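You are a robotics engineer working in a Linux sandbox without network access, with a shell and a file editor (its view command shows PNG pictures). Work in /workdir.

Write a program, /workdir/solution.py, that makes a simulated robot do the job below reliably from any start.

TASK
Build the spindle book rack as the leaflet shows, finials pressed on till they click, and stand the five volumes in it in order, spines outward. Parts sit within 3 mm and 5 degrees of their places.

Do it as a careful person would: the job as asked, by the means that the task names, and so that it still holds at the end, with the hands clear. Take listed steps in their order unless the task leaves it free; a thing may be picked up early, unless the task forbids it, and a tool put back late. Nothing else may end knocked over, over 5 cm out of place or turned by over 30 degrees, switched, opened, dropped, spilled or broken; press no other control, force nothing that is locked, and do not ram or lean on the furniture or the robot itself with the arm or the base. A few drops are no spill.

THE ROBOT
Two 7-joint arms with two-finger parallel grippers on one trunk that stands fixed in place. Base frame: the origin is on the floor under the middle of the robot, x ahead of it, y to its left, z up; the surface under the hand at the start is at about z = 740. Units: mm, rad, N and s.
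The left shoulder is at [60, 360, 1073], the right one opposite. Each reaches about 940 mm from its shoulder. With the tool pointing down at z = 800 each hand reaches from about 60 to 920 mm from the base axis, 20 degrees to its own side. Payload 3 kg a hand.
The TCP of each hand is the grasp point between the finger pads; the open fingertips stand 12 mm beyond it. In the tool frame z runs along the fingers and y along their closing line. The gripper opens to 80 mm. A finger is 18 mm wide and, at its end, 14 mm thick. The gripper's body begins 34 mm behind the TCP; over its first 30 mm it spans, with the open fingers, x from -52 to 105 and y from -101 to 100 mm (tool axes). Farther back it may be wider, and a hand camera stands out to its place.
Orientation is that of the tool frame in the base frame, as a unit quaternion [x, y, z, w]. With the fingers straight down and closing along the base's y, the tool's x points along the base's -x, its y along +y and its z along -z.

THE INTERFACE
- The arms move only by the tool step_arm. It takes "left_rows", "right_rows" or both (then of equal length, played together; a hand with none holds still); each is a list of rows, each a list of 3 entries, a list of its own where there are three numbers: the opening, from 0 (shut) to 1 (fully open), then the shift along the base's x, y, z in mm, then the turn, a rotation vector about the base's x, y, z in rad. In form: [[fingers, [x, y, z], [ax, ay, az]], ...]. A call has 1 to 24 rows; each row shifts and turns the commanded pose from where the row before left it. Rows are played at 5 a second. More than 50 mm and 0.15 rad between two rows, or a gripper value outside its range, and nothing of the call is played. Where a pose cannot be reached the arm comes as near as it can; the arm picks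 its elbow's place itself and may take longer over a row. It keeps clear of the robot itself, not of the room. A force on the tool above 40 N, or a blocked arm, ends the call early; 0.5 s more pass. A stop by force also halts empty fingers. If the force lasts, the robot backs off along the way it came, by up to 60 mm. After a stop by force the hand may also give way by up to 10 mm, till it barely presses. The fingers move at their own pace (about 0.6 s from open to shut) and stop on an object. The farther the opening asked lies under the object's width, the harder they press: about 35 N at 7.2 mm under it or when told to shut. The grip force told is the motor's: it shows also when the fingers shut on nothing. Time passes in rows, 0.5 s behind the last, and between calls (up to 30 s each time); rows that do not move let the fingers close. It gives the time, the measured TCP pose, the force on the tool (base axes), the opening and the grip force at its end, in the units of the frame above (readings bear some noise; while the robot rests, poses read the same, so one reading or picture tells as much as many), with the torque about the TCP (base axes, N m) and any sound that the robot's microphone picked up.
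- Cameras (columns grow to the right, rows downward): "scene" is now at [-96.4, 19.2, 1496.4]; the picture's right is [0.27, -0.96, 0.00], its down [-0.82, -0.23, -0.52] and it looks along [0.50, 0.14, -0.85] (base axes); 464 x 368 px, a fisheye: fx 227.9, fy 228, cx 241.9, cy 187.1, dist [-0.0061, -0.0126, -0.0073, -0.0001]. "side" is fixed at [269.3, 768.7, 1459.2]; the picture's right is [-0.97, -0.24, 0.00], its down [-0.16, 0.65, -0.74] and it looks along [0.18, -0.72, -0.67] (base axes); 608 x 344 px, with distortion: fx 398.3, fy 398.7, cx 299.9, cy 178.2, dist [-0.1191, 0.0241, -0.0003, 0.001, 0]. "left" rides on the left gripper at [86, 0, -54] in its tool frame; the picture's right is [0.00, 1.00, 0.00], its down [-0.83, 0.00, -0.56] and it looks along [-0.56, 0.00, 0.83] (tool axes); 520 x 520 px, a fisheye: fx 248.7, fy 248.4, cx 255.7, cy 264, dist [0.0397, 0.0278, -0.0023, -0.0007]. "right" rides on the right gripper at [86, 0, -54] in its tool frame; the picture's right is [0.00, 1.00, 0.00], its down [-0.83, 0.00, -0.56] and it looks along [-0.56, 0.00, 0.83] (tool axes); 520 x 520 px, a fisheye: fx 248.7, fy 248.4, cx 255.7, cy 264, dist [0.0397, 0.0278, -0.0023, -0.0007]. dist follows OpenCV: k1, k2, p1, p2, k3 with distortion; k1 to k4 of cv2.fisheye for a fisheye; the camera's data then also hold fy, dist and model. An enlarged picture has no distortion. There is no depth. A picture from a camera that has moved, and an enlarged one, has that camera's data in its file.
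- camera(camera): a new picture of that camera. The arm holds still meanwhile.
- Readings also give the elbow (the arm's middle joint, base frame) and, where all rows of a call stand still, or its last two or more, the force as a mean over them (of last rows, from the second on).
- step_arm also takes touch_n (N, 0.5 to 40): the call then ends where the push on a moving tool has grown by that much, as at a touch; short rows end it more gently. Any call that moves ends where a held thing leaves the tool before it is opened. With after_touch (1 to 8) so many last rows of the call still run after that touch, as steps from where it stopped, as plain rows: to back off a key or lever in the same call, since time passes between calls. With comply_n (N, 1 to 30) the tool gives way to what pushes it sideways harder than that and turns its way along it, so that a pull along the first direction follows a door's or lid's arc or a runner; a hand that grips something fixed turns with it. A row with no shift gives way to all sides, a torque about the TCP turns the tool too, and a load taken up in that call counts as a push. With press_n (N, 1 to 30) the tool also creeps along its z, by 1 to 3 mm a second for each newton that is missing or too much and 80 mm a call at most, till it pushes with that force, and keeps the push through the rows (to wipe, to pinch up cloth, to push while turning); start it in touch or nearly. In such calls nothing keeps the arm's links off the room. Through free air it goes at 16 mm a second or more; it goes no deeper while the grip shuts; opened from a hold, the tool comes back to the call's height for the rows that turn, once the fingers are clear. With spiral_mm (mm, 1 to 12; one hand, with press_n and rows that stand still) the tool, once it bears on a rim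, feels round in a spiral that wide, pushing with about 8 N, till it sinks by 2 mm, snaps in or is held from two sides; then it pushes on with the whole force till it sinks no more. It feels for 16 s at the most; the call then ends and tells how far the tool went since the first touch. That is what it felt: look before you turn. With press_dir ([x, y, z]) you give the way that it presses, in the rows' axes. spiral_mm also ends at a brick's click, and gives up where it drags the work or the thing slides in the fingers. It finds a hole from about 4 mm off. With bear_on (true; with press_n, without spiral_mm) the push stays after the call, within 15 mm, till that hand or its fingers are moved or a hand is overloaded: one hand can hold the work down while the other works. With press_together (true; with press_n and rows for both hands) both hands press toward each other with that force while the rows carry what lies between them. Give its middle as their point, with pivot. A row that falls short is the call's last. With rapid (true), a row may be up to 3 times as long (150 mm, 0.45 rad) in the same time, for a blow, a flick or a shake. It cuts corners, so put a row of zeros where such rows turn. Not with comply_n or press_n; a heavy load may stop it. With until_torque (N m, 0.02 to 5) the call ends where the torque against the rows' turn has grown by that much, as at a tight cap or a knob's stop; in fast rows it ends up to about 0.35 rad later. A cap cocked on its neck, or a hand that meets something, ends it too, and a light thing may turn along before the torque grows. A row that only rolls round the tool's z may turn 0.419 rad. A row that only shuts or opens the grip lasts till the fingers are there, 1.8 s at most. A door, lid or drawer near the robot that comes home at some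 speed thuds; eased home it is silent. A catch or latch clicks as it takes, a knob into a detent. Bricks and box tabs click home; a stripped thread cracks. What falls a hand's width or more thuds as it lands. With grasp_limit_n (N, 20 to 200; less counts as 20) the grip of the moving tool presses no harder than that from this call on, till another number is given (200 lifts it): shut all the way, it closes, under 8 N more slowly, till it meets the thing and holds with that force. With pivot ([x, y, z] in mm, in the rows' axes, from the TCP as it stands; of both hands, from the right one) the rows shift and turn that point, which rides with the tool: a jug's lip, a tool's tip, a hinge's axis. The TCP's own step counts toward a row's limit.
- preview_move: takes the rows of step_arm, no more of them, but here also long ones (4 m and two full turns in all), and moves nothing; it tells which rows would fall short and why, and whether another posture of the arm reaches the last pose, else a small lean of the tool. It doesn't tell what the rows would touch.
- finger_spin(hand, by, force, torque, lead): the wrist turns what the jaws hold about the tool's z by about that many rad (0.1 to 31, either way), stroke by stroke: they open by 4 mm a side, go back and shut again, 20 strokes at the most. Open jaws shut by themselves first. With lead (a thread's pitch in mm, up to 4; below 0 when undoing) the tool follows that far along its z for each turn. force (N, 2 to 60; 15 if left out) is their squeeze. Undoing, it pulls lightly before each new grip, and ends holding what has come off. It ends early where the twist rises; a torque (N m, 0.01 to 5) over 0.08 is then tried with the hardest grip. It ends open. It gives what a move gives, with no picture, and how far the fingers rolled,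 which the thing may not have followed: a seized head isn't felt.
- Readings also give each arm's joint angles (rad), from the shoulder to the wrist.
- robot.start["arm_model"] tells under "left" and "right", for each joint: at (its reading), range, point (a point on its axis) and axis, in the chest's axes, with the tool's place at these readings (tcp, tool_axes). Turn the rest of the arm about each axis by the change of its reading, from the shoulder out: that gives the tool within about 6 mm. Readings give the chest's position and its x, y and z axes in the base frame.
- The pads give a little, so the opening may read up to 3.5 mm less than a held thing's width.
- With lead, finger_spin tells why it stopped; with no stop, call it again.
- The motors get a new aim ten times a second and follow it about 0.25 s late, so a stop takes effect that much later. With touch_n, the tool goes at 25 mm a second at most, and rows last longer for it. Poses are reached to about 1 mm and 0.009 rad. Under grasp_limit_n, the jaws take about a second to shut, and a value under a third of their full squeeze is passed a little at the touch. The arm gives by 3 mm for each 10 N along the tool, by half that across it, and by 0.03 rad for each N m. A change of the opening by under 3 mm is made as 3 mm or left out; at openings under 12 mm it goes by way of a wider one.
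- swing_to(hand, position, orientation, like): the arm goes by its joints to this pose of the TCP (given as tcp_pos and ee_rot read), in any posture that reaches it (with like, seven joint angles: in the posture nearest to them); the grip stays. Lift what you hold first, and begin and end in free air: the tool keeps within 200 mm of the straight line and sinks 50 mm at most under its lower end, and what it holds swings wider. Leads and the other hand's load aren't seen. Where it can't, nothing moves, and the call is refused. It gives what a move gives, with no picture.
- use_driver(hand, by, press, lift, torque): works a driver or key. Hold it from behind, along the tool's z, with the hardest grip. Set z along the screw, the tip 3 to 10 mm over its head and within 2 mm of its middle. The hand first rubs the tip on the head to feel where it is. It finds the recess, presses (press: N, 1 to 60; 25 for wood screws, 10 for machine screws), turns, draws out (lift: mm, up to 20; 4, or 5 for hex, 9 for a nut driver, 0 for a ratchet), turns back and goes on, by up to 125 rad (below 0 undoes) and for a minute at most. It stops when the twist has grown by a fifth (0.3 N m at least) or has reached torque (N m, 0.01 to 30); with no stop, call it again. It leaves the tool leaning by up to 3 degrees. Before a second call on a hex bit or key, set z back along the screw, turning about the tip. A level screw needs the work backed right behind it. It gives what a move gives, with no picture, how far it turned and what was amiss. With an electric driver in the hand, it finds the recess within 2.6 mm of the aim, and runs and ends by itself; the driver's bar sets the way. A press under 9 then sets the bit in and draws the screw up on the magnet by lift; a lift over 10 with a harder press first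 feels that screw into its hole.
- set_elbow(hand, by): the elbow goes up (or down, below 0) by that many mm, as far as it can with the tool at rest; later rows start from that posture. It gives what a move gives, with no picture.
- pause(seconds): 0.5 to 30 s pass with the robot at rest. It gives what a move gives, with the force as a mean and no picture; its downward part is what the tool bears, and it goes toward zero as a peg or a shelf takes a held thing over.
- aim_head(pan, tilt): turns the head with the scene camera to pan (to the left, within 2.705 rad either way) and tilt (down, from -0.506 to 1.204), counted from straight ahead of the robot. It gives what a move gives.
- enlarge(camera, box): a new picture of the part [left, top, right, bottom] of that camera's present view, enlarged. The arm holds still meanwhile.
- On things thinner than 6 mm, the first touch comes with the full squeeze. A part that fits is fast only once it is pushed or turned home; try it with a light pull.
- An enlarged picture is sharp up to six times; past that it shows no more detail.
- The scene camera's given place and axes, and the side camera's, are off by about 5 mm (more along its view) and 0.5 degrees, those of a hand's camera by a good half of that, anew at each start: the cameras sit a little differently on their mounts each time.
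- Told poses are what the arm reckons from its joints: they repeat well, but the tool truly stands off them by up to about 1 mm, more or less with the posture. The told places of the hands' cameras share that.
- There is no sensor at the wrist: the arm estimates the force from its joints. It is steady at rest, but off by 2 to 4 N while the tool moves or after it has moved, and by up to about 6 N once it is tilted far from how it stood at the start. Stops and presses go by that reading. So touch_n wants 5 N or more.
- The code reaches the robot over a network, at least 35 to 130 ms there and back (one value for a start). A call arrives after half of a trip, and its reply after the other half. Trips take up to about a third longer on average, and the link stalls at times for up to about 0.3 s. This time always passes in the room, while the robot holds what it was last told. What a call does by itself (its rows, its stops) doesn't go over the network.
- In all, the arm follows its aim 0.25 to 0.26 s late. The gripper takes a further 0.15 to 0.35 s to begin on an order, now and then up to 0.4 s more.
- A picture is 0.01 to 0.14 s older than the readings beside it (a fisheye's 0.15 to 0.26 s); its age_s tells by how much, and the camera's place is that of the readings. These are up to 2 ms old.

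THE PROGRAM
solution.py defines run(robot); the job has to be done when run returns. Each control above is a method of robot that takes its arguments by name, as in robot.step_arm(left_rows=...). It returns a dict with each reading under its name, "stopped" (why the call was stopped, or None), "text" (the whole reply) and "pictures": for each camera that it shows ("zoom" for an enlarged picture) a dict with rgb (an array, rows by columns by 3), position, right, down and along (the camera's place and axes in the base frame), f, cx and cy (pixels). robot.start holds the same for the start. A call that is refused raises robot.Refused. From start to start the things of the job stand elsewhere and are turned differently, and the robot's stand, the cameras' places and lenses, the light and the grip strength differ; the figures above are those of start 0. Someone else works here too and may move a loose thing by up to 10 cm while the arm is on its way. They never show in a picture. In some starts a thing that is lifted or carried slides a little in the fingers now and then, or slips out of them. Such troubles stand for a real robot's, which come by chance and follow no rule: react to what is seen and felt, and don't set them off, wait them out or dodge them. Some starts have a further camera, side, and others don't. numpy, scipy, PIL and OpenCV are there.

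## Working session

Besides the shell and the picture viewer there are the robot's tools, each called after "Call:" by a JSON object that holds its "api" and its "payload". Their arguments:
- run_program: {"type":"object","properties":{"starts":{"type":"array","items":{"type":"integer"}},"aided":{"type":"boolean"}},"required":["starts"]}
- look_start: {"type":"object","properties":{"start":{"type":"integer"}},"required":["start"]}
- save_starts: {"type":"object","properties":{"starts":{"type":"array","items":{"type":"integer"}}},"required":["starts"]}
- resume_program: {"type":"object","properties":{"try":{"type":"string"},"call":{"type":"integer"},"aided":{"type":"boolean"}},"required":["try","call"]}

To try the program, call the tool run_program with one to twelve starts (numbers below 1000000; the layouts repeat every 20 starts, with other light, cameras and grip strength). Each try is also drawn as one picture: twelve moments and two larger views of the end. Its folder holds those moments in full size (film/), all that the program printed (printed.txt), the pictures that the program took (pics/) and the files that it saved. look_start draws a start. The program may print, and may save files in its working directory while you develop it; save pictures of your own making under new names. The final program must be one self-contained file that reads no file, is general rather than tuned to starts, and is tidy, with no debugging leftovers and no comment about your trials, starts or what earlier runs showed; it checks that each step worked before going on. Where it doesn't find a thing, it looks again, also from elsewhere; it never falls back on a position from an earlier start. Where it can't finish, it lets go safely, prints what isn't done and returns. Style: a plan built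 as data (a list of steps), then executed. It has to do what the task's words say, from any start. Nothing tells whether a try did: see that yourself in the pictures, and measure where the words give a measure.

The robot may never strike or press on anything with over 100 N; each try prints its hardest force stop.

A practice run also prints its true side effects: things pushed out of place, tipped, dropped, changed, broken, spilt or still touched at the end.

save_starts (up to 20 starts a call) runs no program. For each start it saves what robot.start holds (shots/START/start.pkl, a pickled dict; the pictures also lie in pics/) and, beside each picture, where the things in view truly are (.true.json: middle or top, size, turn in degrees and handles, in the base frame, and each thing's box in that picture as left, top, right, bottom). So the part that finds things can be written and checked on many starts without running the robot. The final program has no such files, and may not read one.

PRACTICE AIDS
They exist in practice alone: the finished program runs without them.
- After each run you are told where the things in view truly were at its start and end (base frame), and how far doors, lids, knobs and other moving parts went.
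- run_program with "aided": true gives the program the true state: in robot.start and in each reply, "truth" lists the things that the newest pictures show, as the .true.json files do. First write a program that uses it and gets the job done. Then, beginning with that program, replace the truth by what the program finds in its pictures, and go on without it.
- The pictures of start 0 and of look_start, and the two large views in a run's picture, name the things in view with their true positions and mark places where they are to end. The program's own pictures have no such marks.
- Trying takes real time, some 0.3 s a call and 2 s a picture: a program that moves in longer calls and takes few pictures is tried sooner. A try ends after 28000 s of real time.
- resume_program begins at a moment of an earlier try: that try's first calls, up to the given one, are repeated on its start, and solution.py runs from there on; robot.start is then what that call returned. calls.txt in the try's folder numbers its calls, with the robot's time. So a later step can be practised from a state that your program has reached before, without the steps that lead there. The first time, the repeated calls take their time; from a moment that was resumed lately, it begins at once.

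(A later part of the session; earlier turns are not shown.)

```bash
cd /workdir; cat dev/src/40_arm.py dev/src/45_hand.py dev/src/50_world.py
```

```text
# ---------------------------------------------------------------- the arms

PALM = Boxes.spanning(
    (-20, 20, -101, 101, -112, -34),
    (-52, 32, -18, 18, -100, -46),
    (30, 84, -6, 6, -102, -68),
    (-45, 45, -97, 97, -160, -112),
) + Boxes([shift(92, 0, -68) @ turn(Y, -34)], [(12.5, 17, 12.5)])


FINGER = (Boxes.spanning((-9, 9, 0, 14.5, -7, 12), (-10.5, 10.5, 12, 27.5, -34, -23))
          + Boxes([shift(0, 16.4, -18.4) @ turn(X, 38)], [(10, 5.5, 10.2)]))


def fingers(gap):
    return FINGER.at(shift(y=gap / 2)) + FINGER.at(turn(Z, 180) @ shift(y=gap / 2))


class Kinematics:
    """The joints of one arm, for finding out beforehand which poses it can take."""

    def __init__(self, model, chest):
        self.zero = np.array(model["at"])
        self.low, self.high = np.array(model["range"]).T
        self.points = np.array(model["point"]) + chest
        self.axes = unit(np.array(model["axis"]))
        self.twists = np.zeros((7, 4, 4))
        self.twists[:, :3, :3] = np.cross(np.eye(3), self.axes[:, None])
        self.twists[:, :3, 3] = np.cross(self.points, self.axes)
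        self.tool = frame(np.array(model["tcp"]) + chest,
                          Rotation.from_matrix(np.array(model["tool_axes"]).T).as_matrix())
        self.shoulder = self.points[0]
        self.rest = np.array([0.0, 0.3, 0.0, 1.9, 0.0, 0.94, 0.0])
        self.side = float(np.sign(self.shoulder[1]))

    def forward(self, angles):
        """Tool poses, and a point on and the direction of each joint's axis."""
        turns = (angles - self.zero).T[..., None, None]
        twists = self.twists[:, None]
        joints = np.eye(4) + np.sin(turns) * twists + (1 - np.cos(turns)) * (twists @ twists)
        links = np.stack(list(itertools.accumulate(joints, np.matmul)), 1)
        points = (links[..., :3, :3] @ self.points[..., None])[..., 0] + links[..., :3, 3]
        return links[:, -1] @ self.tool, points, (links[..., :3, :3] @ self.axes[..., None])[..., 0]

    def split(self, poses):
        """Each pose's bearing from the shoulder, its yaw within the wrist's range, and its lean."""
        offset = poses[..., :3, 3] - self.shoulder
        bearing = np.degrees(np.arctan2(offset[..., 1], offset[..., 0]))
        upright = poses[..., :3, :3] @ DOWN[:3, :3].T
        yaw = np.degrees(np.arctan2(upright[..., 1, 0] - upright[..., 0, 1], upright[..., 0, 0] + upright[..., 1, 1]))
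        middle = bearing + self.side * np.degrees(self.low[6] + self.high[6]) / 2
        yaw = middle + wrap(yaw - middle)
        return bearing, yaw, rotvec(spin(np.multiply.outer(-np.radians(yaw), Z)) @ upright)

    def solve(self, poses):
        """Joint angles with the elbow up, and how far they stay from their limits (under 0: out of reach)."""
        poses = np.reshape(poses, (-1, 4, 4))
        bearing, yaw, _ = self.split(poses)
        angles = np.tile(self.rest, (len(poses), 1))
        angles[:, 0] = -self.side * np.radians(bearing)
        angles[:, 6] = self.side * np.radians(yaw - bearing)
        weights = np.array([1, 1, 0.35, 1, 1, 1, 1])
        for step in range(30):
            tool, points, axes = self.forward(angles)
            error = np.concatenate([(poses[:, :3, 3] - tool[:, :3, 3]) / 300,
                                    np.cross(tool[:, :3, :3], poses[:, :3, :3], axis=1).sum(2) / 2], 1)
            jacobian = np.concatenate([np.cross(axes, tool[:, None, :3, 3] - points) / 300, axes], 2).swapaxes(1, 2)
            pull = np.zeros_like(angles)
            if step < 20:
                pull[:, 2], pull[:, 4] = -0.4 * angles[:, 2], -0.08 * angles[:, 4]
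            weighted = jacobian * weights
            system = weighted @ jacobian.swapaxes(1, 2) + 0.002 * np.eye(6)
            wanted = np.linalg.solve(system, error[..., None] - jacobian @ pull[..., None])
            change = pull + (weighted.swapaxes(1, 2) @ wanted)[..., 0]
            change *= np.minimum(1, 0.4 / np.maximum(np.abs(change).max(1, keepdims=True), 1e-9))
            angles = np.clip(angles + change, self.low, self.high)
            angles[:, 3] = np.maximum(angles[:, 3], 0.62)
        spare = np.minimum(angles - self.low, self.high - angles)
        spare[:, 3] = np.minimum(spare[:, 3], angles[:, 3] - 0.62)
        return angles, np.where(length(error) < 0.005, spare.min(1), -1.0)

    def link_gaps(self, angles, obstacles):
        """The least gap between the arm's links, taken as balls, and the obstacles."""
        tool, points, axes = self.forward(angles)
        elbow, wrist, back = points[:, 3], points[:, 5], -tool[:, :3, 2]
        balls = [(tool[:, :3, 3] + 185 * back, 52), (tool[:, :3, 3] + 225 * back, 52), (wrist, 62),
                 (wrist + 60 * axes[:, 5], 55), (wrist - 60 * axes[:, 5], 55)]
        balls += [(wrist + share * (elbow - wrist), 85) for share in (0.25, 0.5, 0.75, 1.0)]
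        return np.min([obstacles.distances(centre).min(1, initial=999) - radius for centre, radius in balls], 0)

    def between(self, start, goal, step=25.0):
        """Poses from start (left out) to goal: straight but for a bend round the shoulder, turning as the wrist allows."""
        _, yaws, leans = self.split(np.array([start, goal]))
        points = np.linspace(where(start), where(goal), 100) - self.shoulder
        radii = length(points[:, :2])
        points[:, :2] *= np.maximum(1, min(370, radii[0], radii[-1]) / radii)[:, None]
        walked = np.cumsum(length(np.diff(points, axis=0, prepend=points[:1])) + 1e-6)
        turning = np.hypot(np.radians(yaws[1] - yaws[0]), length(leans[1] - leans[0]))
        count = int(max(walked[-1], 280 * turning) / step) + 1
        return [flat(*[np.interp(share * walked[-1], walked, values) for values in (points + self.shoulder).T],
                     yaws[0] + share * (yaws[1] - yaws[0]))
                @ frame(rotation=spin(leans[0] + share * (leans[1] - leans[0]))) @ DOWN
                for share in np.arange(1, count + 1) / count]


class Trouble(Exception):
    """A step did not go as planned."""


class Hand:
    """One arm with its gripper and camera."""

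    def __init__(self, robot, name):
        self.robot, self.name = robot, name
        self.kinematics = Kinematics(robot.start["arm_model"][name], np.array(robot.start["chest position"]))
        self.side = self.kinematics.side
        self.home = pointing((160, 720 * self.side, 1020), 75 * self.side)
        self.other_arm = Boxes.spanning((-100, 480, -115, 115, 1000, 1550), (-100, 100, -100, 100, 700, 1000)).at(
            flat(60, -360 * self.side, 0, -75 * self.side))  # when it is parked
        self.read(robot.start)
        self.opening = min(self.gap, 80.0)
        self.lens = robot.start["pictures"][name]
        self.told_mount = inverse(self.pose) @ camera_pose(self.lens)
        self.correction = np.eye(4)  # from the camera's told place to its true one
        self.clicks = 0  # how many it has heard
        self.load = None  # the thing in the jaws
        self.held = None  # its pose in the tool's frame

    def read(self, reply):
        self.reply = reply
        self.pose = frame(reply[self.name + "_tcp_pos"], Rotation.from_quat(reply[self.name + "_ee_rot"]).as_matrix())
        self.gap = reply[self.name + "_finger_gap"]
        self.force = np.array(reply[self.name + "_contact_force"])
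        self.angles = np.array(reply[self.name + "_joint angles"])

    def play(self, poses, **options):
        """Goes through the poses, one a row, counted from where the tool truly is. Gives the reason for a stop."""
        rows = [[self.opening / 80, (where(b) - where(a)).tolist(), rotvec(b[:3, :3] @ a[:3, :3].T).tolist()]
                for a, b in zip([self.pose, *poses], poses)]
        for first in range(0, len(rows), 24):
            self.read(self.robot.step_arm(**{self.name + "_rows": rows[first:first + 24]}, **options))
            self.clicks += any(sound in str(self.reply.get("heard")) for sound in ("snap", "click"))
            if self.reply["stopped"]:
                return self.reply["stopped"]
        return None

    def line(self, goal, step=25.0, **options):
        return self.play(self.kinematics.between(self.pose, goal, step) + [goal], **options)

    def rise(self, by, step=15.0):
        return self.line(shift(z=by) @ self.pose, step)

    def set_fingers(self, opening, **options):
        self.opening = float(np.clip(opening, 0, 80))
        self.play([self.pose], **options)

    def body(self):
        """The room that the hand takes, with its load, in the tool's frame."""
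        body = PALM + fingers(max(self.gap, self.opening))
        return body + self.load.kind.shape.boxes.at(self.held) if self.load else body

    def upright_at(self, position):
        """A pose at or near this position that points down as steeply as the arm's reach allows."""
        poses = np.array([pointing(position + ahead * X, 0, tilt)
                          for ahead in (0, 40, -40, 80, -80, 160, -160) for tilt in (0, -10, -20, -30)])
        return poses[np.argmax(self.kinematics.solve(poses)[1] > 0.15)]

    def look(self, points=None):
        """A new view, enlarged to these points if there are any. It also shows how the load sits."""
        self.read(self.robot.pause(seconds=0.5))  # pictures lag, so the arm must have come to rest
        if points is None:
            picture = self.robot.camera(camera=self.name)["pictures"][self.name]
        else:
            spots = pixels(self.lens, apply(inverse(self.pose @ self.told_mount @ self.correction), points))
            size = self.lens["rgb"].shape[1::-1]
            middle, half = (spots.max(0) + spots.min(0)) / 2, np.maximum(np.ptp(spots, axis=0) / 2, 40)
            low = np.clip(middle - half, 0, np.subtract(size, 80))
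            box = [*low, *np.clip(middle + half, low + 80, size)]
            picture = self.robot.enlarge(camera=self.name, box=[float(v) for v in box])["pictures"]["zoom"]
        view = View(picture, self.correction, (PALM[:1].grown(-1) + fingers(self.gap).grown(0.5)).at(self.pose))
        if self.load:
            self.measure_load(view)
            view.blinds += self.load.kind.shape.boxes.grown(1).at(self.load.pose)
        return view

    def load_pose(self):
        return self.pose @ self.held

    def grips(self, width):
        return -3.5 < self.gap - width < 2

    def measure_load(self, view):
        """Finds how the load sits in the jaws: it may have slid along them and turned about their closing line."""
        shape = self.load.kind.shape
        if shape is FINIAL:
            pivot, spread = self.held @ BALL, (3, 0.7, 2, 2.5, 6, 0)
            starts = [turn(Y, swing) for swing in (0, -15, 15)]
        else:
            pivot, spread = np.eye(4), (1.5, 0.3, 2.5, 0.3, 2, 0.3)
            starts = [shift(*-slide * self.pose[2, :3] * (1, 0, 1)) for slide in (0, 6, 12, 18)]
        before = self.pose @ pivot
        found = max((fit(shape.at(inverse(pivot) @ self.held), before @ start, [view], spread) for start in starts),
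                    key=lambda match: match.support - (distance(match.pose, before) + angle(match.pose, before) / 2) / 200)
        change = inverse(before) @ found.pose
        if shape is FINIAL:  # only its size tells how far it is from the camera, and not well
            log('      raw depth',change[0,3].round(1))
            change[0, 3] *= abs(change[0, 3] - 1) > 3
        if found.support > GLIMPSED and (view.enlarged or shape is not FINIAL):
            self.held = pivot @ change @ inverse(pivot) @ self.held
        self.load.pose = self.load_pose()


# ---------------------------------------------------------------- what is known of the table

@dataclass(eq=False)
class Thing:
    """A part, where it was last seen, and its seat once it is in the rack."""
    part: str
    pose: np.ndarray
    seat: Seat = None

    @property
    def kind(self):
        return KINDS[self.part]


class World:
    def __init__(self):
        self.rack = None
        self.leaflet = None
        self.things = []
        self.holders = Shape(Boxes())
        self.places = {}  # where parts stand in each holder
        self.backdrop = Boxes()
        self.spots = np.zeros((0, 2))

    def seated(self, seat):
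        return next((thing for thing in self.things if thing.seat is seat), None)

    def loose(self, part=None):
        return [thing for thing in self.things if not thing.seat and part in (None, thing.part)]

    def missing(self, part):
        return sum(seat.part == part for seat in SEATS) - sum(thing.part == part for thing in self.things)

    def move_rack(self, pose):
        self.rack = pose
        for thing in self.things:
            if thing.seat:
                thing.pose = pose @ thing.seat.pose

    def rack_shape(self):
        return Shape.joined([BASE] + [thing.kind.shape.at(thing.seat.pose) for thing in self.things if thing.seat])

    def solids(self, which, but, rack):
        """The boxes or the cores of all that stands on the table, but for one thing or the base."""
        solids = [getattr(thing.kind.shape, which).at(thing.pose) for thing in self.things
                  if thing is not but and (rack or not thing.seat)]
        if rack and self.rack is not None and but is not BASE:
            solids.append(getattr(BASE, which).at(self.rack))
        return sum(solids, getattr(self.holders, which))

    def obstacles(self, but=None, rack=True):
        return self.solids("boxes", but, rack) + self.backdrop

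    def screens(self, but=None, rack=True):
        return self.solids("cores", but, rack)

    def before(self, seat, rack=None, spare=None):
        """The world as it will be when this seat's turn comes, with the rack at that pose and one thing spared."""
        world = copy.copy(self)
        world.things = [thing if thing is spare else copy.copy(thing) for thing in self.things]
        for earlier in SEATS[:SEATS.index(seat)]:
            free = [thing for thing in world.loose(earlier.part) if thing is not spare]
            if free and not world.seated(earlier):
                free[0].seat = earlier
        world.move_rack(self.rack if rack is None else rack)
        return world
```

```bash
cd /workdir; cat dev/src/52_survey.py dev/src/55_plan.py
```

```text
# ---------------------------------------------------------------- finding things

HALF_TURNS = (np.eye(4), shift(0, -16) @ turn(Z, 180), turn(Z, 180))  # the base looks much alike after these
WHOLE_TABLE = np.array([(200, -700), (950, 620)])


def around(pose, reach):
    return where(pose)[:2] + np.array([[-reach], [reach]])


def find_rack(world, views, region, doubt=1.0):
    """The rack, as far as it is built, in that region; doubt is how far the cameras' places may be off."""
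    shape = world.rack_shape()
    spread = (3 * doubt, 3 * doubt, doubt, 0, 0, 1.5)
    poses = [match.pose @ turned for match in scan(shape, views, *region, count=3) for turned in HALF_TURNS]
    poses += [] if world.rack is None else [world.rack]
    found = best(fit(shape, pose, views, spread, world.screens(rack=False)) for pose in poses)
    return Match(flat(*where(found.pose)[:2], TABLE, heading(found.pose)), found.support)


def calibrate_camera(hand, rack, base_views, finger_views):
    """Finds where the hand's camera truly sits, from how it shows the finger pads and the level base."""
    mount = hand.told_mount

    def pads(error):
        return [(view, PADS[side], inverse(error @ mount) @ shift(y=side * gap / 2), Boxes())
                for view, gap in finger_views for side in (-1, 1)]

    offset = shift(*adjust(lambda unknowns: pads(shift(*unknowns)), np.full(3, 3.5))[0])
    poses = []
    for view in base_views:
        view.correct(inverse(mount) @ offset @ mount)
        found = best(fit(BASE, rack @ turned, [view], (5, 5, 1.5, 0, 0, 1.5)) for turned in HALF_TURNS)
        poses.append(flat(*where(found.pose)[:2], TABLE, heading(found.pose)))

    def staging(unknowns):
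        error = nudge(unknowns[:6]) @ offset
        return pads(error) + [(view, BASE, inverse(camera_pose(view.lens) @ inverse(mount) @ error @ mount)
                               @ pose @ flat(*own), view.blinds)
                              for view, pose, own in zip(base_views, poses, unknowns[6:].reshape(-1, 4))]

    unknowns, support = adjust(staging, np.r_[[0.7] * 3, [0.006] * 3, [1.5, 1.5, 0.5, 0.4] * len(base_views)])
    hand.correction = inverse(mount) @ nudge(unknowns[:6]) @ offset @ mount
    return Match(poses[-1] @ flat(*unknowns[-4:] * (1, 1, 0, 1)), support)


def find_backdrop(world, views):
    """The leaflet behind the rack and the wall behind the leaflet."""
    x, y, _ = where(world.rack)
    leaflet = best(fit(LEAFLET, shift(x + dx, y + dy, TABLE), views[:2], (12, 12, 0, 0, 0, 1), world.screens())
                   for dx in range(70, 260, 30) for dy in range(-120, 121, 30))
    leaflet = fit(LEAFLET, leaflet.pose, views, (3, 3, 1, 0, 0, 1), world.screens())
    if leaflet.support < SEEN:
        raise Trouble("the leaflet is not to be seen")
    wall = fit(WALL, leaflet.pose @ shift(100), views, (6, 0, 0, 0, 0, 0), world.screens())
    world.leaflet = leaflet.pose
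    world.backdrop = (LEAFLET.boxes.at(leaflet.pose)
                      + WALL.boxes.at(wall.pose if wall.support > SEEN else leaflet.pose @ shift(85)))


def find_holder(world, views, name):
    """Adds a holder to the world, and gives the poses of the parts in it."""
    holder, part, places = HOLDERS[name]
    shape = sum((part.at(place) for place in places), holder)
    found = best(fit(shape, match.pose, views, (3, 3, 0, 0, 0, 2), world.screens())
                 for match in scan(shape, views, *WHOLE_TABLE, 360 if name == "volume" else 180, 3))
    if found.support < 0.4:
        raise Trouble(f"the {name}s are not to be seen")
    world.holders += holder.at(found.pose)
    world.places[name] = [found.pose @ place for place in places]
    return world.places[name]


def tint(views, points, screens):
    """The redness and yellowness at each of the points, by the views that show it; not a number if none does."""
    shown = np.array([view.shows(points, screens) for view in views])[..., None]
    total = (shown * [view.colour(points)[:, 1:] for view in views]).sum(0)
    return total / np.where(shown.any(0), shown.sum(0), np.nan)


def name_volumes(world, views, poses, table):
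    """Tells the volumes at these poses apart by the colours of their covers."""
    screens = sum((BOOK.cores.at(pose) for pose in poses), world.screens())
    cover = np.array([(x, y, z) for x in (-12, 12) for y in range(-40, 41, 20) for z in range(90, 136, 15)]
                     + [(x, -50, z) for x in (-8, 8) for z in range(90, 136, 15)])
    hues = unit(np.array([np.nanmedian(tint(views, apply(pose, cover), screens), 0) for pose in poses]) - table + (0.07, 0.15))
    likeness = hues @ np.array(list(COVERS.values()))[:, 1:].T
    order = max(itertools.permutations(COVERS), key=lambda order: sum(
        likeness[k, list(COVERS).index(colour)] for k, colour in enumerate(order)))
    return [Thing(colour + " volume", pose) for colour, pose in zip(order, poses)]


def seam(pose, views, screens):
    """How plainly the fine line shows that parts the lap of a short rail at this pose from its body."""
    points = apply(pose, [[(x, y, 14) for y in range(-6, 7)] for x in np.arange(43.5, 50.6, 0.25)])
    profiles = [view.colour(points)[..., 0].mean(1) for view in views if view.shows(points[::7, ::4], screens).all()]
    return sum(max(0.0, (np.minimum(p[:-16], p[16:]) - p[8:-8]).max()) for p in profiles) / max(len(profiles), 1)


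def match_resting(shape, pose, views, screens):
    """The best fit of a shape that rests about there. A finial may point any way, a short rail either way."""
    middle = shift(*shape.boxes.at(pose).middle())
    rest = inverse(middle) @ pose
    yaws = range(0, 360, 30 if shape is FINIAL else 180 if shape is SHORT_RAIL else 360)
    spread = (3, 3, 0, 0, 0, 10) if shape is FINIAL else (3, 3, 0.5 * views[0].enlarged, 0, 0, 2)
    found = max((fit(shape.at(rest), middle @ turn(Z, yaw), views, spread, screens) for yaw in yaws), key=lambda match:
                match.support + (3 * seam(match.pose @ rest, views, screens) if shape is SHORT_RAIL else 0))
    return Match(found.pose @ rest, found.support)


def find_loose(world, views, part, region, count):
    """Adds up to count more parts of this kind, lying free in the region, to the world."""
    kind = KINDS[part]
    found = []
    for match in scan(kind.shape.at(kind.rest), views, *region, 360 if kind.shape is FINIAL else 180, count + 5):
        if match.support > 0.25 and kind.shape.boxes.gaps(match.pose @ kind.rest, world.obstacles())[0] > -6:
            close = match_resting(kind.shape, match.pose @ kind.rest, views, world.screens())
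            found.append(Match(close.pose, (2 * close.support + match.support) / 3))
    added = []
    for match in sorted(found, key=lambda match: -match.support):
        if match.support > SEEN and len(added) < count and kind.shape.boxes.gaps(match.pose, world.obstacles())[0] > -4:
            added.append(Thing(part, match.pose))
            world.things.append(added[-1])
    return added


def find_missing(world, views):
    for part, kind in KINDS.items():
        for place in world.places.get(part.split()[-1], ()):
            if world.missing(part) and all(distance(thing.pose, place) > 10 for thing in world.things):
                found = match_resting(kind.shape, place, views, world.screens())
                if found.support > SEEN:
                    world.things.append(Thing(part, found.pose))
        if world.missing(part) and kind.rest is not None:
            find_loose(world, views, part, WHOLE_TABLE, world.missing(part))


def table_tint(world, views):
    """The table's own redness and yellowness, as it shows before the rack."""
    points = where(world.rack) + [(x, y, 0) for x in range(-220, -90, 12) for y in range(-300, 100, 12)]
    return np.nanmedian(tint(views, points, world.screens()), 0)


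def find_spots(world, views, table):
    """A grid of places where the table top goes on for a good way all round."""
    grid = np.moveaxis(np.mgrid[200:950:15, -700:400:15], 0, -1).astype(float)
    points = np.c_[grid.reshape(-1, 2), np.full(grid[..., 0].size, TABLE)]
    wooden = tint(views, points, world.screens())[:, 1] > table[1] - 0.07
    top = (wooden | (world.obstacles().distances(points).min(1) < 20)).reshape(grid.shape[:2]).astype(np.uint8)
    top = cv2.erode(cv2.morphologyEx(top, cv2.MORPH_CLOSE, np.ones((3, 3))), np.ones((7, 7)), borderValue=0)
    world.spots = grid[::2, ::2][top[::2, ::2] > 0]


# ---------------------------------------------------------------- planning

TAKE_PLAY, LEAVE_PLAY = 9.0, 6.0  # how much wider than the part the jaws stand to take it and to leave it
LOOK_RISE = 40.0
HOOK_PLAY = 3.0
CLEAR_HEIGHTS = (TABLE + 155, TABLE + 200)  # over the rack, and over the books in it


@dataclass
class Way:
    """One way to take a part or to leave it, with the tool's pose for that."""
    cost: float
    hand: Hand = None
    grip: Grip = None
    tool: np.ndarray = None
    target: np.ndarray = None
    release: float = 0.0


NO_WAY = Way(np.inf)


def cheapest(ways):
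    return min(ways, key=lambda way: way.cost, default=NO_WAY)


def rate(hand, tools, opening, obstacles):
    """How awkward each of these tool poses is when it is reached from straight above; infinite if it cannot be."""
    shape, tools = tools.shape[:-2], tools.reshape(-1, 4, 4)
    body, obstacles = PALM + fingers(opening), obstacles + hand.other_arm
    costs = np.where(body.lowest(tools) > TABLE - 1, 0.0, np.inf)
    for lift in (0, 20, 50, 90):
        open_ = np.isfinite(costs)
        gaps = body.gaps(shift(z=lift) @ tools[open_], obstacles, 12.0)
        costs[open_] = np.maximum(costs[open_], np.where(gaps > 2, (12 - gaps) ** 2 / 20, np.inf))
    for lift in (0, 140):
        open_ = np.isfinite(costs)
        if open_.any():
            angles, spare = hand.kinematics.solve(shift(z=lift) @ tools[open_])
            strain = 20 * np.maximum(0.55 - spare, 0) ** 2 + 0.1 * (angles[:, 4] ** 2 + angles[:, 6] ** 2)
            costs[open_] += np.where((spare > 0.1) & (hand.kinematics.link_gaps(angles, obstacles) > 8), strain, np.inf)
    return (costs + length(tools[:, :2, 3] - hand.kinematics.shoulder[:2]) / 400).reshape(shape)


def ways_to_take(world, hand, thing, poses=None, grips=None):
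    """For each grip, the best way to take the thing where it is; or, for each of other poses, those ways."""
    kind, grips = thing.kind, grips or thing.kind.grips
    places = np.array([thing.pose] if poses is None else poses)
    turns = kind.turns() if places[0, 2, 2] > 0.7 else np.eye(4)[None]
    tools = places[:, None, None] @ turns @ np.array([grip.pose for grip in grips])[:, None]
    costs = rate(hand, tools, kind.width + TAKE_PLAY, world.obstacles(thing))
    ways = [[Way(cost.min() + grip.cost, hand, grip, tool[cost.argmin()], place)
             for grip, cost, tool in zip(grips, some_costs, some_tools)]
            for place, some_costs, some_tools in zip(places, costs, tools)]
    return ways[0] if poses is None else ways


def ways_to_seat(world, hand, seat, thing=None, grips=None):
    """For each grip, the best way to let a part down into its seat."""
    kind, grips = KINDS[seat.part], grips or KINDS[seat.part].grips
    targets = world.rack @ seat.pose @ kind.turns()
    lifts = np.array([shift(z=release) for release in kind.releases])
    tools = lifts[:, None] @ targets @ np.array([grip.pose for grip in grips])[:, None, None]
    costs = rate(hand, tools, kind.width + LEAVE_PLAY, world.obstacles(thing))
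    costs += 0.15 * np.array(kind.releases)[:, None]
    best = [np.unravel_index(cost.argmin(), cost.shape) for cost in costs]
    return [Way(cost[i, j], hand, grip, tool[i, j], targets[j], kind.releases[i])
            for grip, cost, tool, (i, j) in zip(grips, costs, tools, best)]


def fingertips(tilt):
    """The tool's pose with the lowest edge of its fingertips level with the origin."""
    return pointing((0, 0, 9 * abs(np.sin(np.radians(tilt)))), 0, tilt) @ shift(z=-12)


def way_to_touch(hands, tools, opening, obstacles, motion=np.eye(4)):
    """The best of these tool poses, for a hand that is then to follow the motion."""
    tools = np.array(tools)
    leans = np.degrees(np.arccos(np.clip(-tools[:, 2, 2], -1, 1)))
    ways = []
    for hand in hands:
        costs = rate(hand, np.array([tools, motion @ tools]), opening, obstacles).max(0) + leans / 5
        ways.append(Way(costs.min(), hand, tool=tools[costs.argmin()]))
    return cheapest(ways)


def way_to_press(world, hands, thing):
    """The best way to set the shut fingers on the top of a thing."""
    top = [*where(thing.pose)[:2], thing.kind.shape.boxes.at(thing.pose).corners()[:, 2].max()]
    tools = [flat(*top, yaw) @ fingertips(tilt) for yaw in range(0, 360, 15) for tilt in (0, -10, -20)]
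    return way_to_touch(hands, tools, 0, world.obstacles(thing))


def far_side(rack):
    """The rack's frame, turned such that its y points away from the robot."""
    return rack if rack[0, 1] > 0 else rack @ turn(Z, 180)


def way_to_hook(world, hands, goal):
    """The best way to set the open fingers behind the base, to draw it to goal."""
    tools = [far_side(world.rack) @ flat(0, 72.6 + 9 + HOOK_PLAY - tilt / 5, 21, 90) @ fingertips(tilt)
             for tilt in range(0, -31, -5)]
    return way_to_touch(hands, tools, 80, world.obstacles(BASE), goal @ inverse(world.rack))


def direct_way(world, hands, thing, seat):
    """The best way to take the thing such that the same grip also seats it."""
    ways = []
    for hand in hands:
        takes = [way for way in ways_to_take(world, hand, thing) if way.cost < np.inf]
        if takes:
            for take, leave in zip(takes, ways_to_seat(world, hand, seat, thing, [way.grip for way in takes])):
                take.cost += leave.cost
                ways.append(take)
    return cheapest(ways)


def detour(world, later, hands, thing, seat):
    """How to take the thing now and where to leave it, so that in the later world it can be taken and seated."""
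    kind = thing.kind
    takes, seatings = [], []
    for hand in hands:
        ways = ways_to_take(world, hand, thing, grips=[*kind.grips, *kind.other_grips])
        takes += sorted(ways, key=lambda way: way.cost)[:2]
        seatings += sorted(ways_to_seat(later, hand, seat, thing), key=lambda way: way.cost)[:2]
    takes, seatings = ([way for way in ways if way.cost < np.inf] for ways in (takes, seatings))
    if not (takes and seatings) or kind.rest is None:
        return NO_WAY, NO_WAY
    yaws = np.arange(0, max(kind.period, 180) if kind.rest[2, 2] > 0.7 else 360, 30)
    spots = world.spots[np.argsort(length(world.spots - where(later.rack)[:2] + (220, 0)))]
    poses = np.array([flat(*spot, TABLE, yaw) @ kind.rest for spot in spots for yaw in yaws])
    poses = poses[kind.shape.boxes.gaps(poses, world.obstacles(thing) + later.obstacles(thing)) > 38]
    ends = (poses[:, None] @ np.array([shift(x) for x in kind.shape.boxes.corners()[[-8, -1], 0]]))[..., :2, 3]
    poses = poses[length(ends[:, :, None] - world.spots).min(-1).max(-1) < 30]
    for first in range(0, len(poses), 120):
        some = poses[first:first + 120]
        onward = np.min([[ways[0].cost + way.cost for ways in ways_to_take(later, way.hand, thing, some, [way.grip])]
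                         for way in seatings], 0)
        pairs = [(take.cost + leave.cost + cost, take, leave) for take in takes
                 for (leave,), cost in zip(ways_to_take(world, take.hand, thing, some, [take.grip]), onward)]
        cost, take, leave = min(pairs, key=lambda pair: pair[0])
        if cost < np.inf:
            return take, leave
    return NO_WAY, NO_WAY


def rack_path(start, goal):
    """Poses of the rack as it slides from start to goal."""
    count = int(distance(start, goal) / 5 + angle(start, goal)) + 1
    return np.array([flat(*(where(start) + share * (where(goal) - where(start))),
                          heading(start) + share * wrap(heading(goal) - heading(start)))
                     for share in np.arange(1, count + 1) / count])


def roomy_pose(world, hands):
    """A pose of the rack, near the present one, at which the hands have room at every empty seat."""
    fixed = world.holders.boxes + world.backdrop
    tight = min(5.0, BASE.boxes.gaps(world.rack, fixed)[0] - 1)
    empty = sorted((seat for seat in SEATS if not world.seated(seat)), key=lambda seat: seat.part != "long rail")
    far = far_side(world.rack)
    moves = {(ahead * drift, -ahead, 0, np.clip(-wrap(heading(far), 90), -1, 1) * ahead * twist)
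             for ahead in range(0, 170, 10) for drift in (0, -0.2, 0.2) for twist in (0, 0.1)}
    for limit in (6.0, np.inf):
        for move in sorted(moves, key=lambda move: np.abs(move) @ (4, 1, 0, 4)):
            pose = far @ flat(*move) @ inverse(far) @ world.rack
            if BASE.boxes.gaps(rack_path(world.rack, pose), fixed).min() >= tight and all(
                    any(cheapest(ways_to_seat(world.before(seat, pose), hand, seat)).cost < limit + 4 * (seat.part != "long rail")
                        for hand in hands) for seat in empty):
                return pose
    raise Trouble("there is no room for the hands at the rack")


def route(hand, goal, obstacles, body, front):
    """Legs of poses from where the hand is to goal: up, across and down; the hand turns well short of x = front."""
    between = hand.kinematics.between

    def raised(pose, height):
        return shift(z=max(0.0, height - body.lowest(pose))) @ pose

    def drawn_back(pose, back):
        return shift(min(0.0, front - back - pose[0, 3])) @ pose

    def free(legs, margins):
        poses = np.array([pose for leg in legs for pose in leg])
        if any((body.gaps(np.array(leg), obstacles) < margin).any() for leg, margin in zip(legs, margins)):
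            return False
        angles, spare = hand.kinematics.solve(poses)
        return spare.min() > 0.02 and hand.kinematics.link_gaps(angles, obstacles).min() > 0

    start = hand.pose
    tight = min(10.0, body.gaps(np.array([start, goal]), obstacles).min() - 1)
    legs = [between(start, goal, 15)]
    if distance(start, goal) < 70 and angle(start, goal) < 25 and free(legs, [tight]):
        return legs
    for margin, back, height in itertools.product((20, 6), (-1000, 130, 200, 270), CLEAR_HEIGHTS):
        over = [raised(start, height), raised(goal, height)]
        stops = [over[0], drawn_back(over[0], back), drawn_back(over[1], back), over[1]]
        across = [raised(pose, height) for a, b in zip(stops, stops[1:]) for pose in between(a, b, 35)]
        legs = [between(start, over[0], 25), across, between(over[1], goal, 20)]
        if free(legs, [min(tight, 0), min(margin, body.gaps(np.array(over), obstacles).min() - 1), min(tight, 0)]):
            return legs
    return None
```

```bash
cd /workdir; cat dev/src/60_job.py
```

```text
# ---------------------------------------------------------------- doing the job

class Job:
    def __init__(self, robot):
        self.robot = robot
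        self.hands = [Hand(robot, "right"), Hand(robot, "left")]
        self.world = World()

    # ------------------------------------------------------------ moving

    def move(self, hand, goal):
        """Brings the hand to goal by a free way."""
        front = self.world.leaflet[0, 3] if self.world.leaflet is not None else np.inf
        legs = route(hand, goal, self.world.obstacles(hand.load) + hand.other_arm, hand.body(), front)
        if legs is None:
            raise Trouble("there is no free way")
        stopped = (hand.play([pose for leg in legs[:-1] for pose in leg + leg[-1:]])
                   or distance(hand.pose, goal) + angle(hand.pose, goal) > 3 and hand.play(legs[-1], touch_n=12))
        if stopped or distance(hand.pose, goal) > 8:
            raise Trouble(f"the {hand.name} arm did not get there ({stopped})")

    def park(self, hand):
        if distance(hand.pose, hand.home) > 20:
            self.move(hand, hand.home)

    def travel(self, hand, goal):
        """Brings the hand to goal, with the other one out of its way."""
        self.park(self.hands[hand is self.hands[0]])
        self.move(hand, goal)

    def look_from(self, hand, x, y, z):
        self.travel(hand, hand.upright_at((x, y, z)))
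        return hand.look()

    # ------------------------------------------------------------ looking round

    def find_base(self):
        hand = self.hands[0]
        for x, y in ((400, -40), (520, 60), (400, 200), (520, -200)):
            found = find_rack(self.world, [self.look_from(hand, x, y, 1080)], WHOLE_TABLE, 2.5)
            if found.support > SEEN:
                self.world.rack = found.pose
                return
        raise Trouble("the base is not to be seen")

    def calibrate(self, hand):
        x, y, _ = where(self.world.rack)
        base_views, finger_views = [], []
        for dx, dy, z, opening in ((-130, 90, 1000, 80), (-30, 10, 970, 24)):
            hand.set_fingers(opening)
            self.travel(hand, hand.upright_at((x + dx, y + dy * hand.side, z)))
            base_views.append(hand.look(BASE.boxes.grown(15).at(self.world.rack).corners()))
            finger_views.append((hand.look(fingers(hand.gap)[::3].grown(8).at(hand.pose).corners()), hand.gap))
        found = calibrate_camera(hand, self.world.rack, base_views, finger_views)
        if found.support < 0.65:
            raise Trouble(f"the {hand.name} camera could not be calibrated")
        self.world.rack = found.pose

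    def tour(self, hand):
        """Views of the hand's side of the table."""
        x, y, _ = where(self.world.rack)
        hand.set_fingers(80)
        stations = ([(-20, 20), (-130, 90), (-10, 260), (-240, 150)] if hand.side > 0 else
                    [(-20, -20), (-130, -90), (-10, -250), (-20, -440), (-200, -420), (-240, -150)])
        return [self.look_from(hand, x + dx, y + dy, 1000) for dx, dy in stations]

    def survey(self):
        world = self.world = World()
        self.find_base()
        tours = []
        for hand in self.hands:
            self.calibrate(hand)
            tours.append(self.tour(hand))
        right, left = tours
        for part in ("divider", "spindle"):
            world.things += [Thing(part, pose) for pose in find_holder(world, right, part)]
        world.things += name_volumes(world, left, find_holder(world, left, "volume"), table_tint(world, left))
        find_backdrop(world, right[:3] + left[:2])
        find_missing(world, right + left)
        find_spots(world, right + left, table_tint(world, right + left))

    def look_round(self):
        """Checks all that is known of the loose parts, and looks for those that are missing."""
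        world = self.world
        views = [view for hand in self.hands for view in self.tour(hand)]
        for thing in world.loose():
            found = match_resting(thing.kind.shape, thing.pose, views, world.screens(thing))
            if found.support > 0.4:
                thing.pose = found.pose
            else:
                world.things.remove(thing)
        find_missing(world, views)

    def recover(self):
        """Gets the hands clear after a trouble, and finds out how things stand."""
        world = self.world
        for hand in self.hands:
            if hand.load and not hand.grips(hand.load.kind.width):
                world.things.remove(hand.load)
                hand.load = None
            if not hand.load and hand.opening == 0:
                hand.set_fingers(hand.gap + TAKE_PLAY)
            if hand.body().gaps(hand.pose, world.obstacles(hand.load))[0] < 10:
                hand.rise(LOOK_RISE)
        if any(map(world.missing, KINDS)) and not any(hand.load for hand in self.hands):
            self.look_round()

    def attempt(self, step, *arguments):
        for tries_left in range(5, -1, -1):
            try:
                return step(*arguments)
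            except Trouble:
                if not tries_left:
                    raise
                self.recover()

    # ------------------------------------------------------------ taking and leaving

    def sight(self, hand, thing):
        """Measures a thing from close by."""
        shape = thing.kind.shape
        view = hand.look(shape.boxes.grown(12).at(thing.pose).corners())
        found = match_resting(shape, thing.pose, [view], self.world.screens(thing))
        if found.support < SEEN:
            if not thing.seat:
                self.world.things.remove(thing)
            raise Trouble(f"the {thing.part} is not where it was")
        thing.pose = found.pose

    def grasp(self, thing, way):
        """Shuts the jaws on a thing where it stands."""
        hand, kind, planned = way.hand, thing.kind, thing.pose
        hand.set_fingers(kind.width + TAKE_PLAY)
        self.travel(hand, shift(z=LOOK_RISE) @ way.tool)
        self.sight(hand, thing)
        tool = thing.pose @ inverse(planned) @ way.tool
        if distance(tool, way.tool) > 5 or angle(tool, way.tool) > 12:
            raise Trouble(f"the {thing.part} lies otherwise than it did")
        hand.line(shift(z=25) @ tool)
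        if hand.line(tool, 8, touch_n=8):
            raise Trouble(f"the fingers met something on their way to the {thing.part}")
        hand.set_fingers(0)
        if not hand.grips(kind.width):
            raise Trouble(f"the jaws missed the {thing.part}")

    def take(self, thing, way):
        hand = way.hand
        self.grasp(thing, way)
        held = inverse(hand.pose) @ thing.pose
        centre = (inverse(hand.pose) @ thing.pose @ way.grip.pose)[1, 3]
        hand.load, hand.held = thing, shift(y=-centre) @ held
        if hand.rise(25, 8) or not hand.grips(thing.kind.width):
            raise Trouble(f"the {thing.part} did not come along")

    def let_go(self, hand):
        thing = hand.load
        thing.pose, hand.load = hand.load_pose(), None
        hand.set_fingers(thing.kind.width + LEAVE_PLAY)
        hand.rise(LOOK_RISE)
        return thing

    def relocate(self, thing, take, leave):
        """Lays a thing down elsewhere."""
        hand = take.hand
        self.take(thing, take)
        self.travel(hand, shift(z=15) @ leave.tool)
        hand.line(shift(z=-1) @ leave.tool, 4, touch_n=6)
        self.let_go(hand)
        thing.pose = leave.target
        self.sight(hand, thing)

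    # ------------------------------------------------------------ the rack

    def measure_rack(self, views, about=np.eye(4), enough=GLIMPSED):
        """Fits the rack to the views, most closely at the pose about in its own frame; gives whether it is there."""
        world = self.world
        found = fit(world.rack_shape().at(inverse(about)), world.rack @ about, views, (2, 2, 0.6, 0, 0, 0.8),
                    world.screens(rack=False))
        if found.support > enough:
            world.move_rack(found.pose @ inverse(about))
        return found.support > enough

    def watch_rack(self, hand):
        """Looks whether the rack stands where it stood, and else for where it has gone."""
        world, before = self.world, self.world.rack
        views = [hand.look()]
        if not self.measure_rack(views, enough=SEEN):
            found = find_rack(world, views, around(before, 130))
            for dx, dy in ((-130, 0), (-40, 100), (-40, -100)):
                if found.support < (GLIMPSED if distance(found.pose, before) < 5 else SEEN):
                    views.append(self.look_from(hand, *where(before)[:2] + (dx, dy), 1080))
                    found = find_rack(world, views, around(before, 130))
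            if found.support < GLIMPSED:
                raise Trouble("the rack is not to be seen")
            world.move_rack(found.pose)
        return len(views) == 1 and distance(before, world.rack) < 5 and angle(before, world.rack) < 2

    def make_room(self):
        """Draws the rack to where the hands have room at every seat."""
        world = self.world
        goal = roomy_pose(world, self.hands)
        if distance(goal, world.rack) < 1:
            return
        way = way_to_hook(world, self.hands, goal)
        if way.cost == np.inf:
            raise Trouble("there is no room for the fingers behind the base")
        hand, hook = way.hand, inverse(world.rack) @ way.tool
        hand.set_fingers(80)
        self.travel(hand, shift(z=100) @ way.tool)
        if not self.watch_rack(hand):
            raise Trouble("the rack is not where it was")
        self.move(hand, shift(z=25) @ world.rack @ hook)
        if hand.line(world.rack @ hook, 5, touch_n=8):
            raise Trouble("the fingers met something behind the base")
        tools = rack_path(world.rack, shift(-HOOK_PLAY - 2) @ goal) @ hook
        hand.play(list(tools), touch_n=35)
        log('   slid',hand.force,where(hand.pose),where(tools[-1]))
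        world.move_rack(shift(HOOK_PLAY + 2) @ flat(*where(hand.pose @ inverse(hook))[:2], TABLE, heading(goal)))
        hand.line(shift(HOOK_PLAY + 2) @ hand.pose)
        hand.rise(100)
        self.watch_rack(hand)

    def clear(self):
        """Moves the loose parts that the rack will hide or run into."""
        world = self.world
        goal = roomy_pose(world, self.hands)
        for seat in RAIL_SEATS[:2] + FINIAL_SEATS[:1]:
            for thing in world.loose(seat.part):
                later = world.before(seat, goal, thing)
                if (BASE.boxes.gaps(rack_path(world.rack, goal), thing.kind.shape.boxes.at(thing.pose)).min() < 10
                        or cheapest(way for hand in self.hands for way in ways_to_take(later, hand, thing, grips=[*thing.kind.grips, *thing.kind.other_grips])).cost > 8):
                    take, leave = detour(world, later, self.hands, thing, seat)
                    if take.cost < np.inf:
                        self.relocate(thing, take, leave)

    # ------------------------------------------------------------ fitting the parts

    def fetch(self, seat):
        """Takes a part for this seat, and gives the hand that holds it."""
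        world = self.world
        ways = [(direct_way(world, self.hands, thing, seat), thing) for thing in world.loose(seat.part)]
        if not ways:
            raise Trouble(f"no {seat.part} is to be seen")
        way, thing = min(ways, key=lambda pair: pair[0].cost)
        if way.cost == np.inf:
            take, leave = detour(world, world, self.hands, thing, seat)
            if take.cost == np.inf:
                raise Trouble(f"the {thing.part} cannot be got at")
            self.relocate(thing, take, leave)
            way = direct_way(world, self.hands, thing, seat)
        self.take(thing, way)
        return way.hand

    def bring(self, hand, seat):
        """Carries the load to above its seat, and gives the way to let it down."""
        world, thing = self.world, hand.load
        for _ in range(3):
            way = cheapest(ways_to_seat(world, hand, seat, thing, [Grip(inverse(hand.held))]))
            if way.cost == np.inf:
                raise Trouble(f"there is no room for the hand at the {seat.name}")
            way.target = inverse(world.rack) @ way.target
            height = max(CLEAR_HEIGHTS[seat in VOLUME_SEATS] - hand.body().lowest(way.tool), thing.kind.mouth + 25)
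            self.travel(hand, shift(z=height) @ way.tool)
            if self.watch_rack(hand):
                return way
        raise Trouble("the rack does not stay in its place")

    def over(self, hand, way, height):
        """The tool's pose that holds the load that far over its seat."""
        return shift(z=height) @ self.world.rack @ way.target @ inverse(hand.held)

    def look_at_mouth(self, hand, way):
        kind = hand.load.kind
        return hand.look(kind.shape.boxes.grown(14).at(self.world.rack @ way.target @ shift(z=kind.mouth)).corners())

    def measure_pin(self, views, seat):
        """Shifts the rack to where the views show the pin of this finial's seat; gives whether they do."""
        world = self.world
        found = fit(PIN, world.rack @ seat.pose, views, (2.5, 2.5, 1, 0, 0, 0))
        if found.support > GLIMPSED:
            world.move_rack(found.pose @ inverse(seat.pose))
        return found.support > GLIMPSED

    def aim(self, hand, seat, way):
        """Brings the load squarely over the mouth of its seat."""
        world, mouth = self.world, hand.load.kind.mouth
        self.move(hand, self.over(hand, way, mouth + 16))
        views = []
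        if seat in FINIAL_SEATS:
            for aside in (-25, 25):
                pose = self.over(hand, way, mouth + 16) @ shift(y=aside)
                if hand.body().gaps(pose, world.obstacles(hand.load))[0] > 6:
                    hand.line(pose)
                    views.append(self.look_at_mouth(hand, way))
            hand.line(self.over(hand, way, mouth + 16))
        for height in (8, 5, 5):
            views.append(self.look_at_mouth(hand, way))
            if not (self.measure_pin(views, seat) if seat in FINIAL_SEATS else self.measure_rack(views[-1:], seat.pose)):
                raise Trouble("the rack is not where it was")
            error = inverse(world.rack @ way.target) @ hand.load_pose()
            if height == 5 and length(error[:2, 3]) < 0.8 and angle(error, np.eye(4)) < 1.2:
                break
            hand.line(self.over(hand, way, mouth + height))

    def insert(self, hand, way):
        """Lets the load down into its seat, and gives whether it went in."""
        mouth, target = hand.load.kind.mouth, self.over(hand, way, 0)
        hand.line(shift(z=mouth + 2) @ target)
        hand.line(shift(z=way.release) @ target, 4, touch_n=14)
        return hand.pose[2, 3] - target[2, 3] < max(mouth - 4, way.release + 2)

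    def push_on(self, hand, way):
        """Feels a finial onto its pin, along the camera's line of sight, and pushes it home; gives whether it went on."""
        mouth, target = hand.load.kind.mouth, self.over(hand, way, 0)
        sight = unit(np.cross(target[:3, 1], Z))
        for off in (0, 1.6, -1.6, 3.2, -3.2):
            tool = shift(*off * sight) @ target
            hand.line(shift(z=mouth + 3) @ tool)
            hand.line(tool, 2, touch_n=7)
            log('    down',off,hand.force,(hand.pose[2,3]-target[2,3]).round(1),(where(hand.pose)-where(tool))@sight)
            if hand.pose[2, 3] - target[2, 3] < 3.2:
                hand.line(shift(z=-11) @ tool, 1.5, touch_n=28)
                log('    pushed',hand.force,(hand.pose[2,3]-target[2,3]).round(1),hand.clicks)
                return True
            hand.rise(target[2, 3] + mouth + 3 - hand.pose[2, 3])
        return False

    def inspect(self, hand, seat):
        """How the part in this seat is off its place, or None if it is not seen there."""
        world, thing = self.world, self.world.seated(seat)
        view = hand.look(thing.kind.shape.boxes.grown(25).at(thing.pose).corners())
        self.measure_rack([view], seat.pose)
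        found = fit(thing.kind.shape, thing.pose, [view], (1, 1, 3, 1, 1, 1), world.screens(thing))
        return inverse(thing.pose) @ found.pose if found.support > GLIMPSED else None

    def press(self, seat, force):
        """Presses a part home with the shut fingers, and gives whether it clicked."""
        world, thing = self.world, self.world.seated(seat)
        way = way_to_press(world, self.hands, thing)
        if way.cost == np.inf:
            raise Trouble(f"there is no room to press on the {seat.name}")
        hand, tool = way.hand, inverse(world.rack) @ way.tool
        hand.set_fingers(0)
        self.travel(hand, shift(z=LOOK_RISE) @ way.tool)
        self.inspect(hand, seat)
        hand.line(shift(z=12) @ world.rack @ tool)
        hand.line(shift(z=-14) @ world.rack @ tool, 1.5, touch_n=force)
        log('   pressed',hand.force,(hand.pose[2,3]-way.tool[2,3]).round(1),hand.clicks)
        hand.rise(LOOK_RISE)
        self.inspect(hand, seat)

    def install(self, seat):
        hand = next((hand for hand in self.hands if hand.load), None) or self.fetch(seat)
        clicks = hand.clicks
        for _ in range(3):
            way = self.bring(hand, seat)
            self.aim(hand, seat, way)
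            if self.push_on(hand, way) if seat in FINIAL_SEATS else self.insert(hand, way):
                break
            hand.rise(20)
        else:
            raise Trouble(f"the {seat.name} does not go in")
        thing = self.let_go(hand)
        thing.seat, thing.pose = seat, self.world.rack @ seat.pose
        self.inspect(hand, seat)
        if seat in FINIAL_SEATS and hand.clicks == clicks:
            self.press(seat, 32)
```

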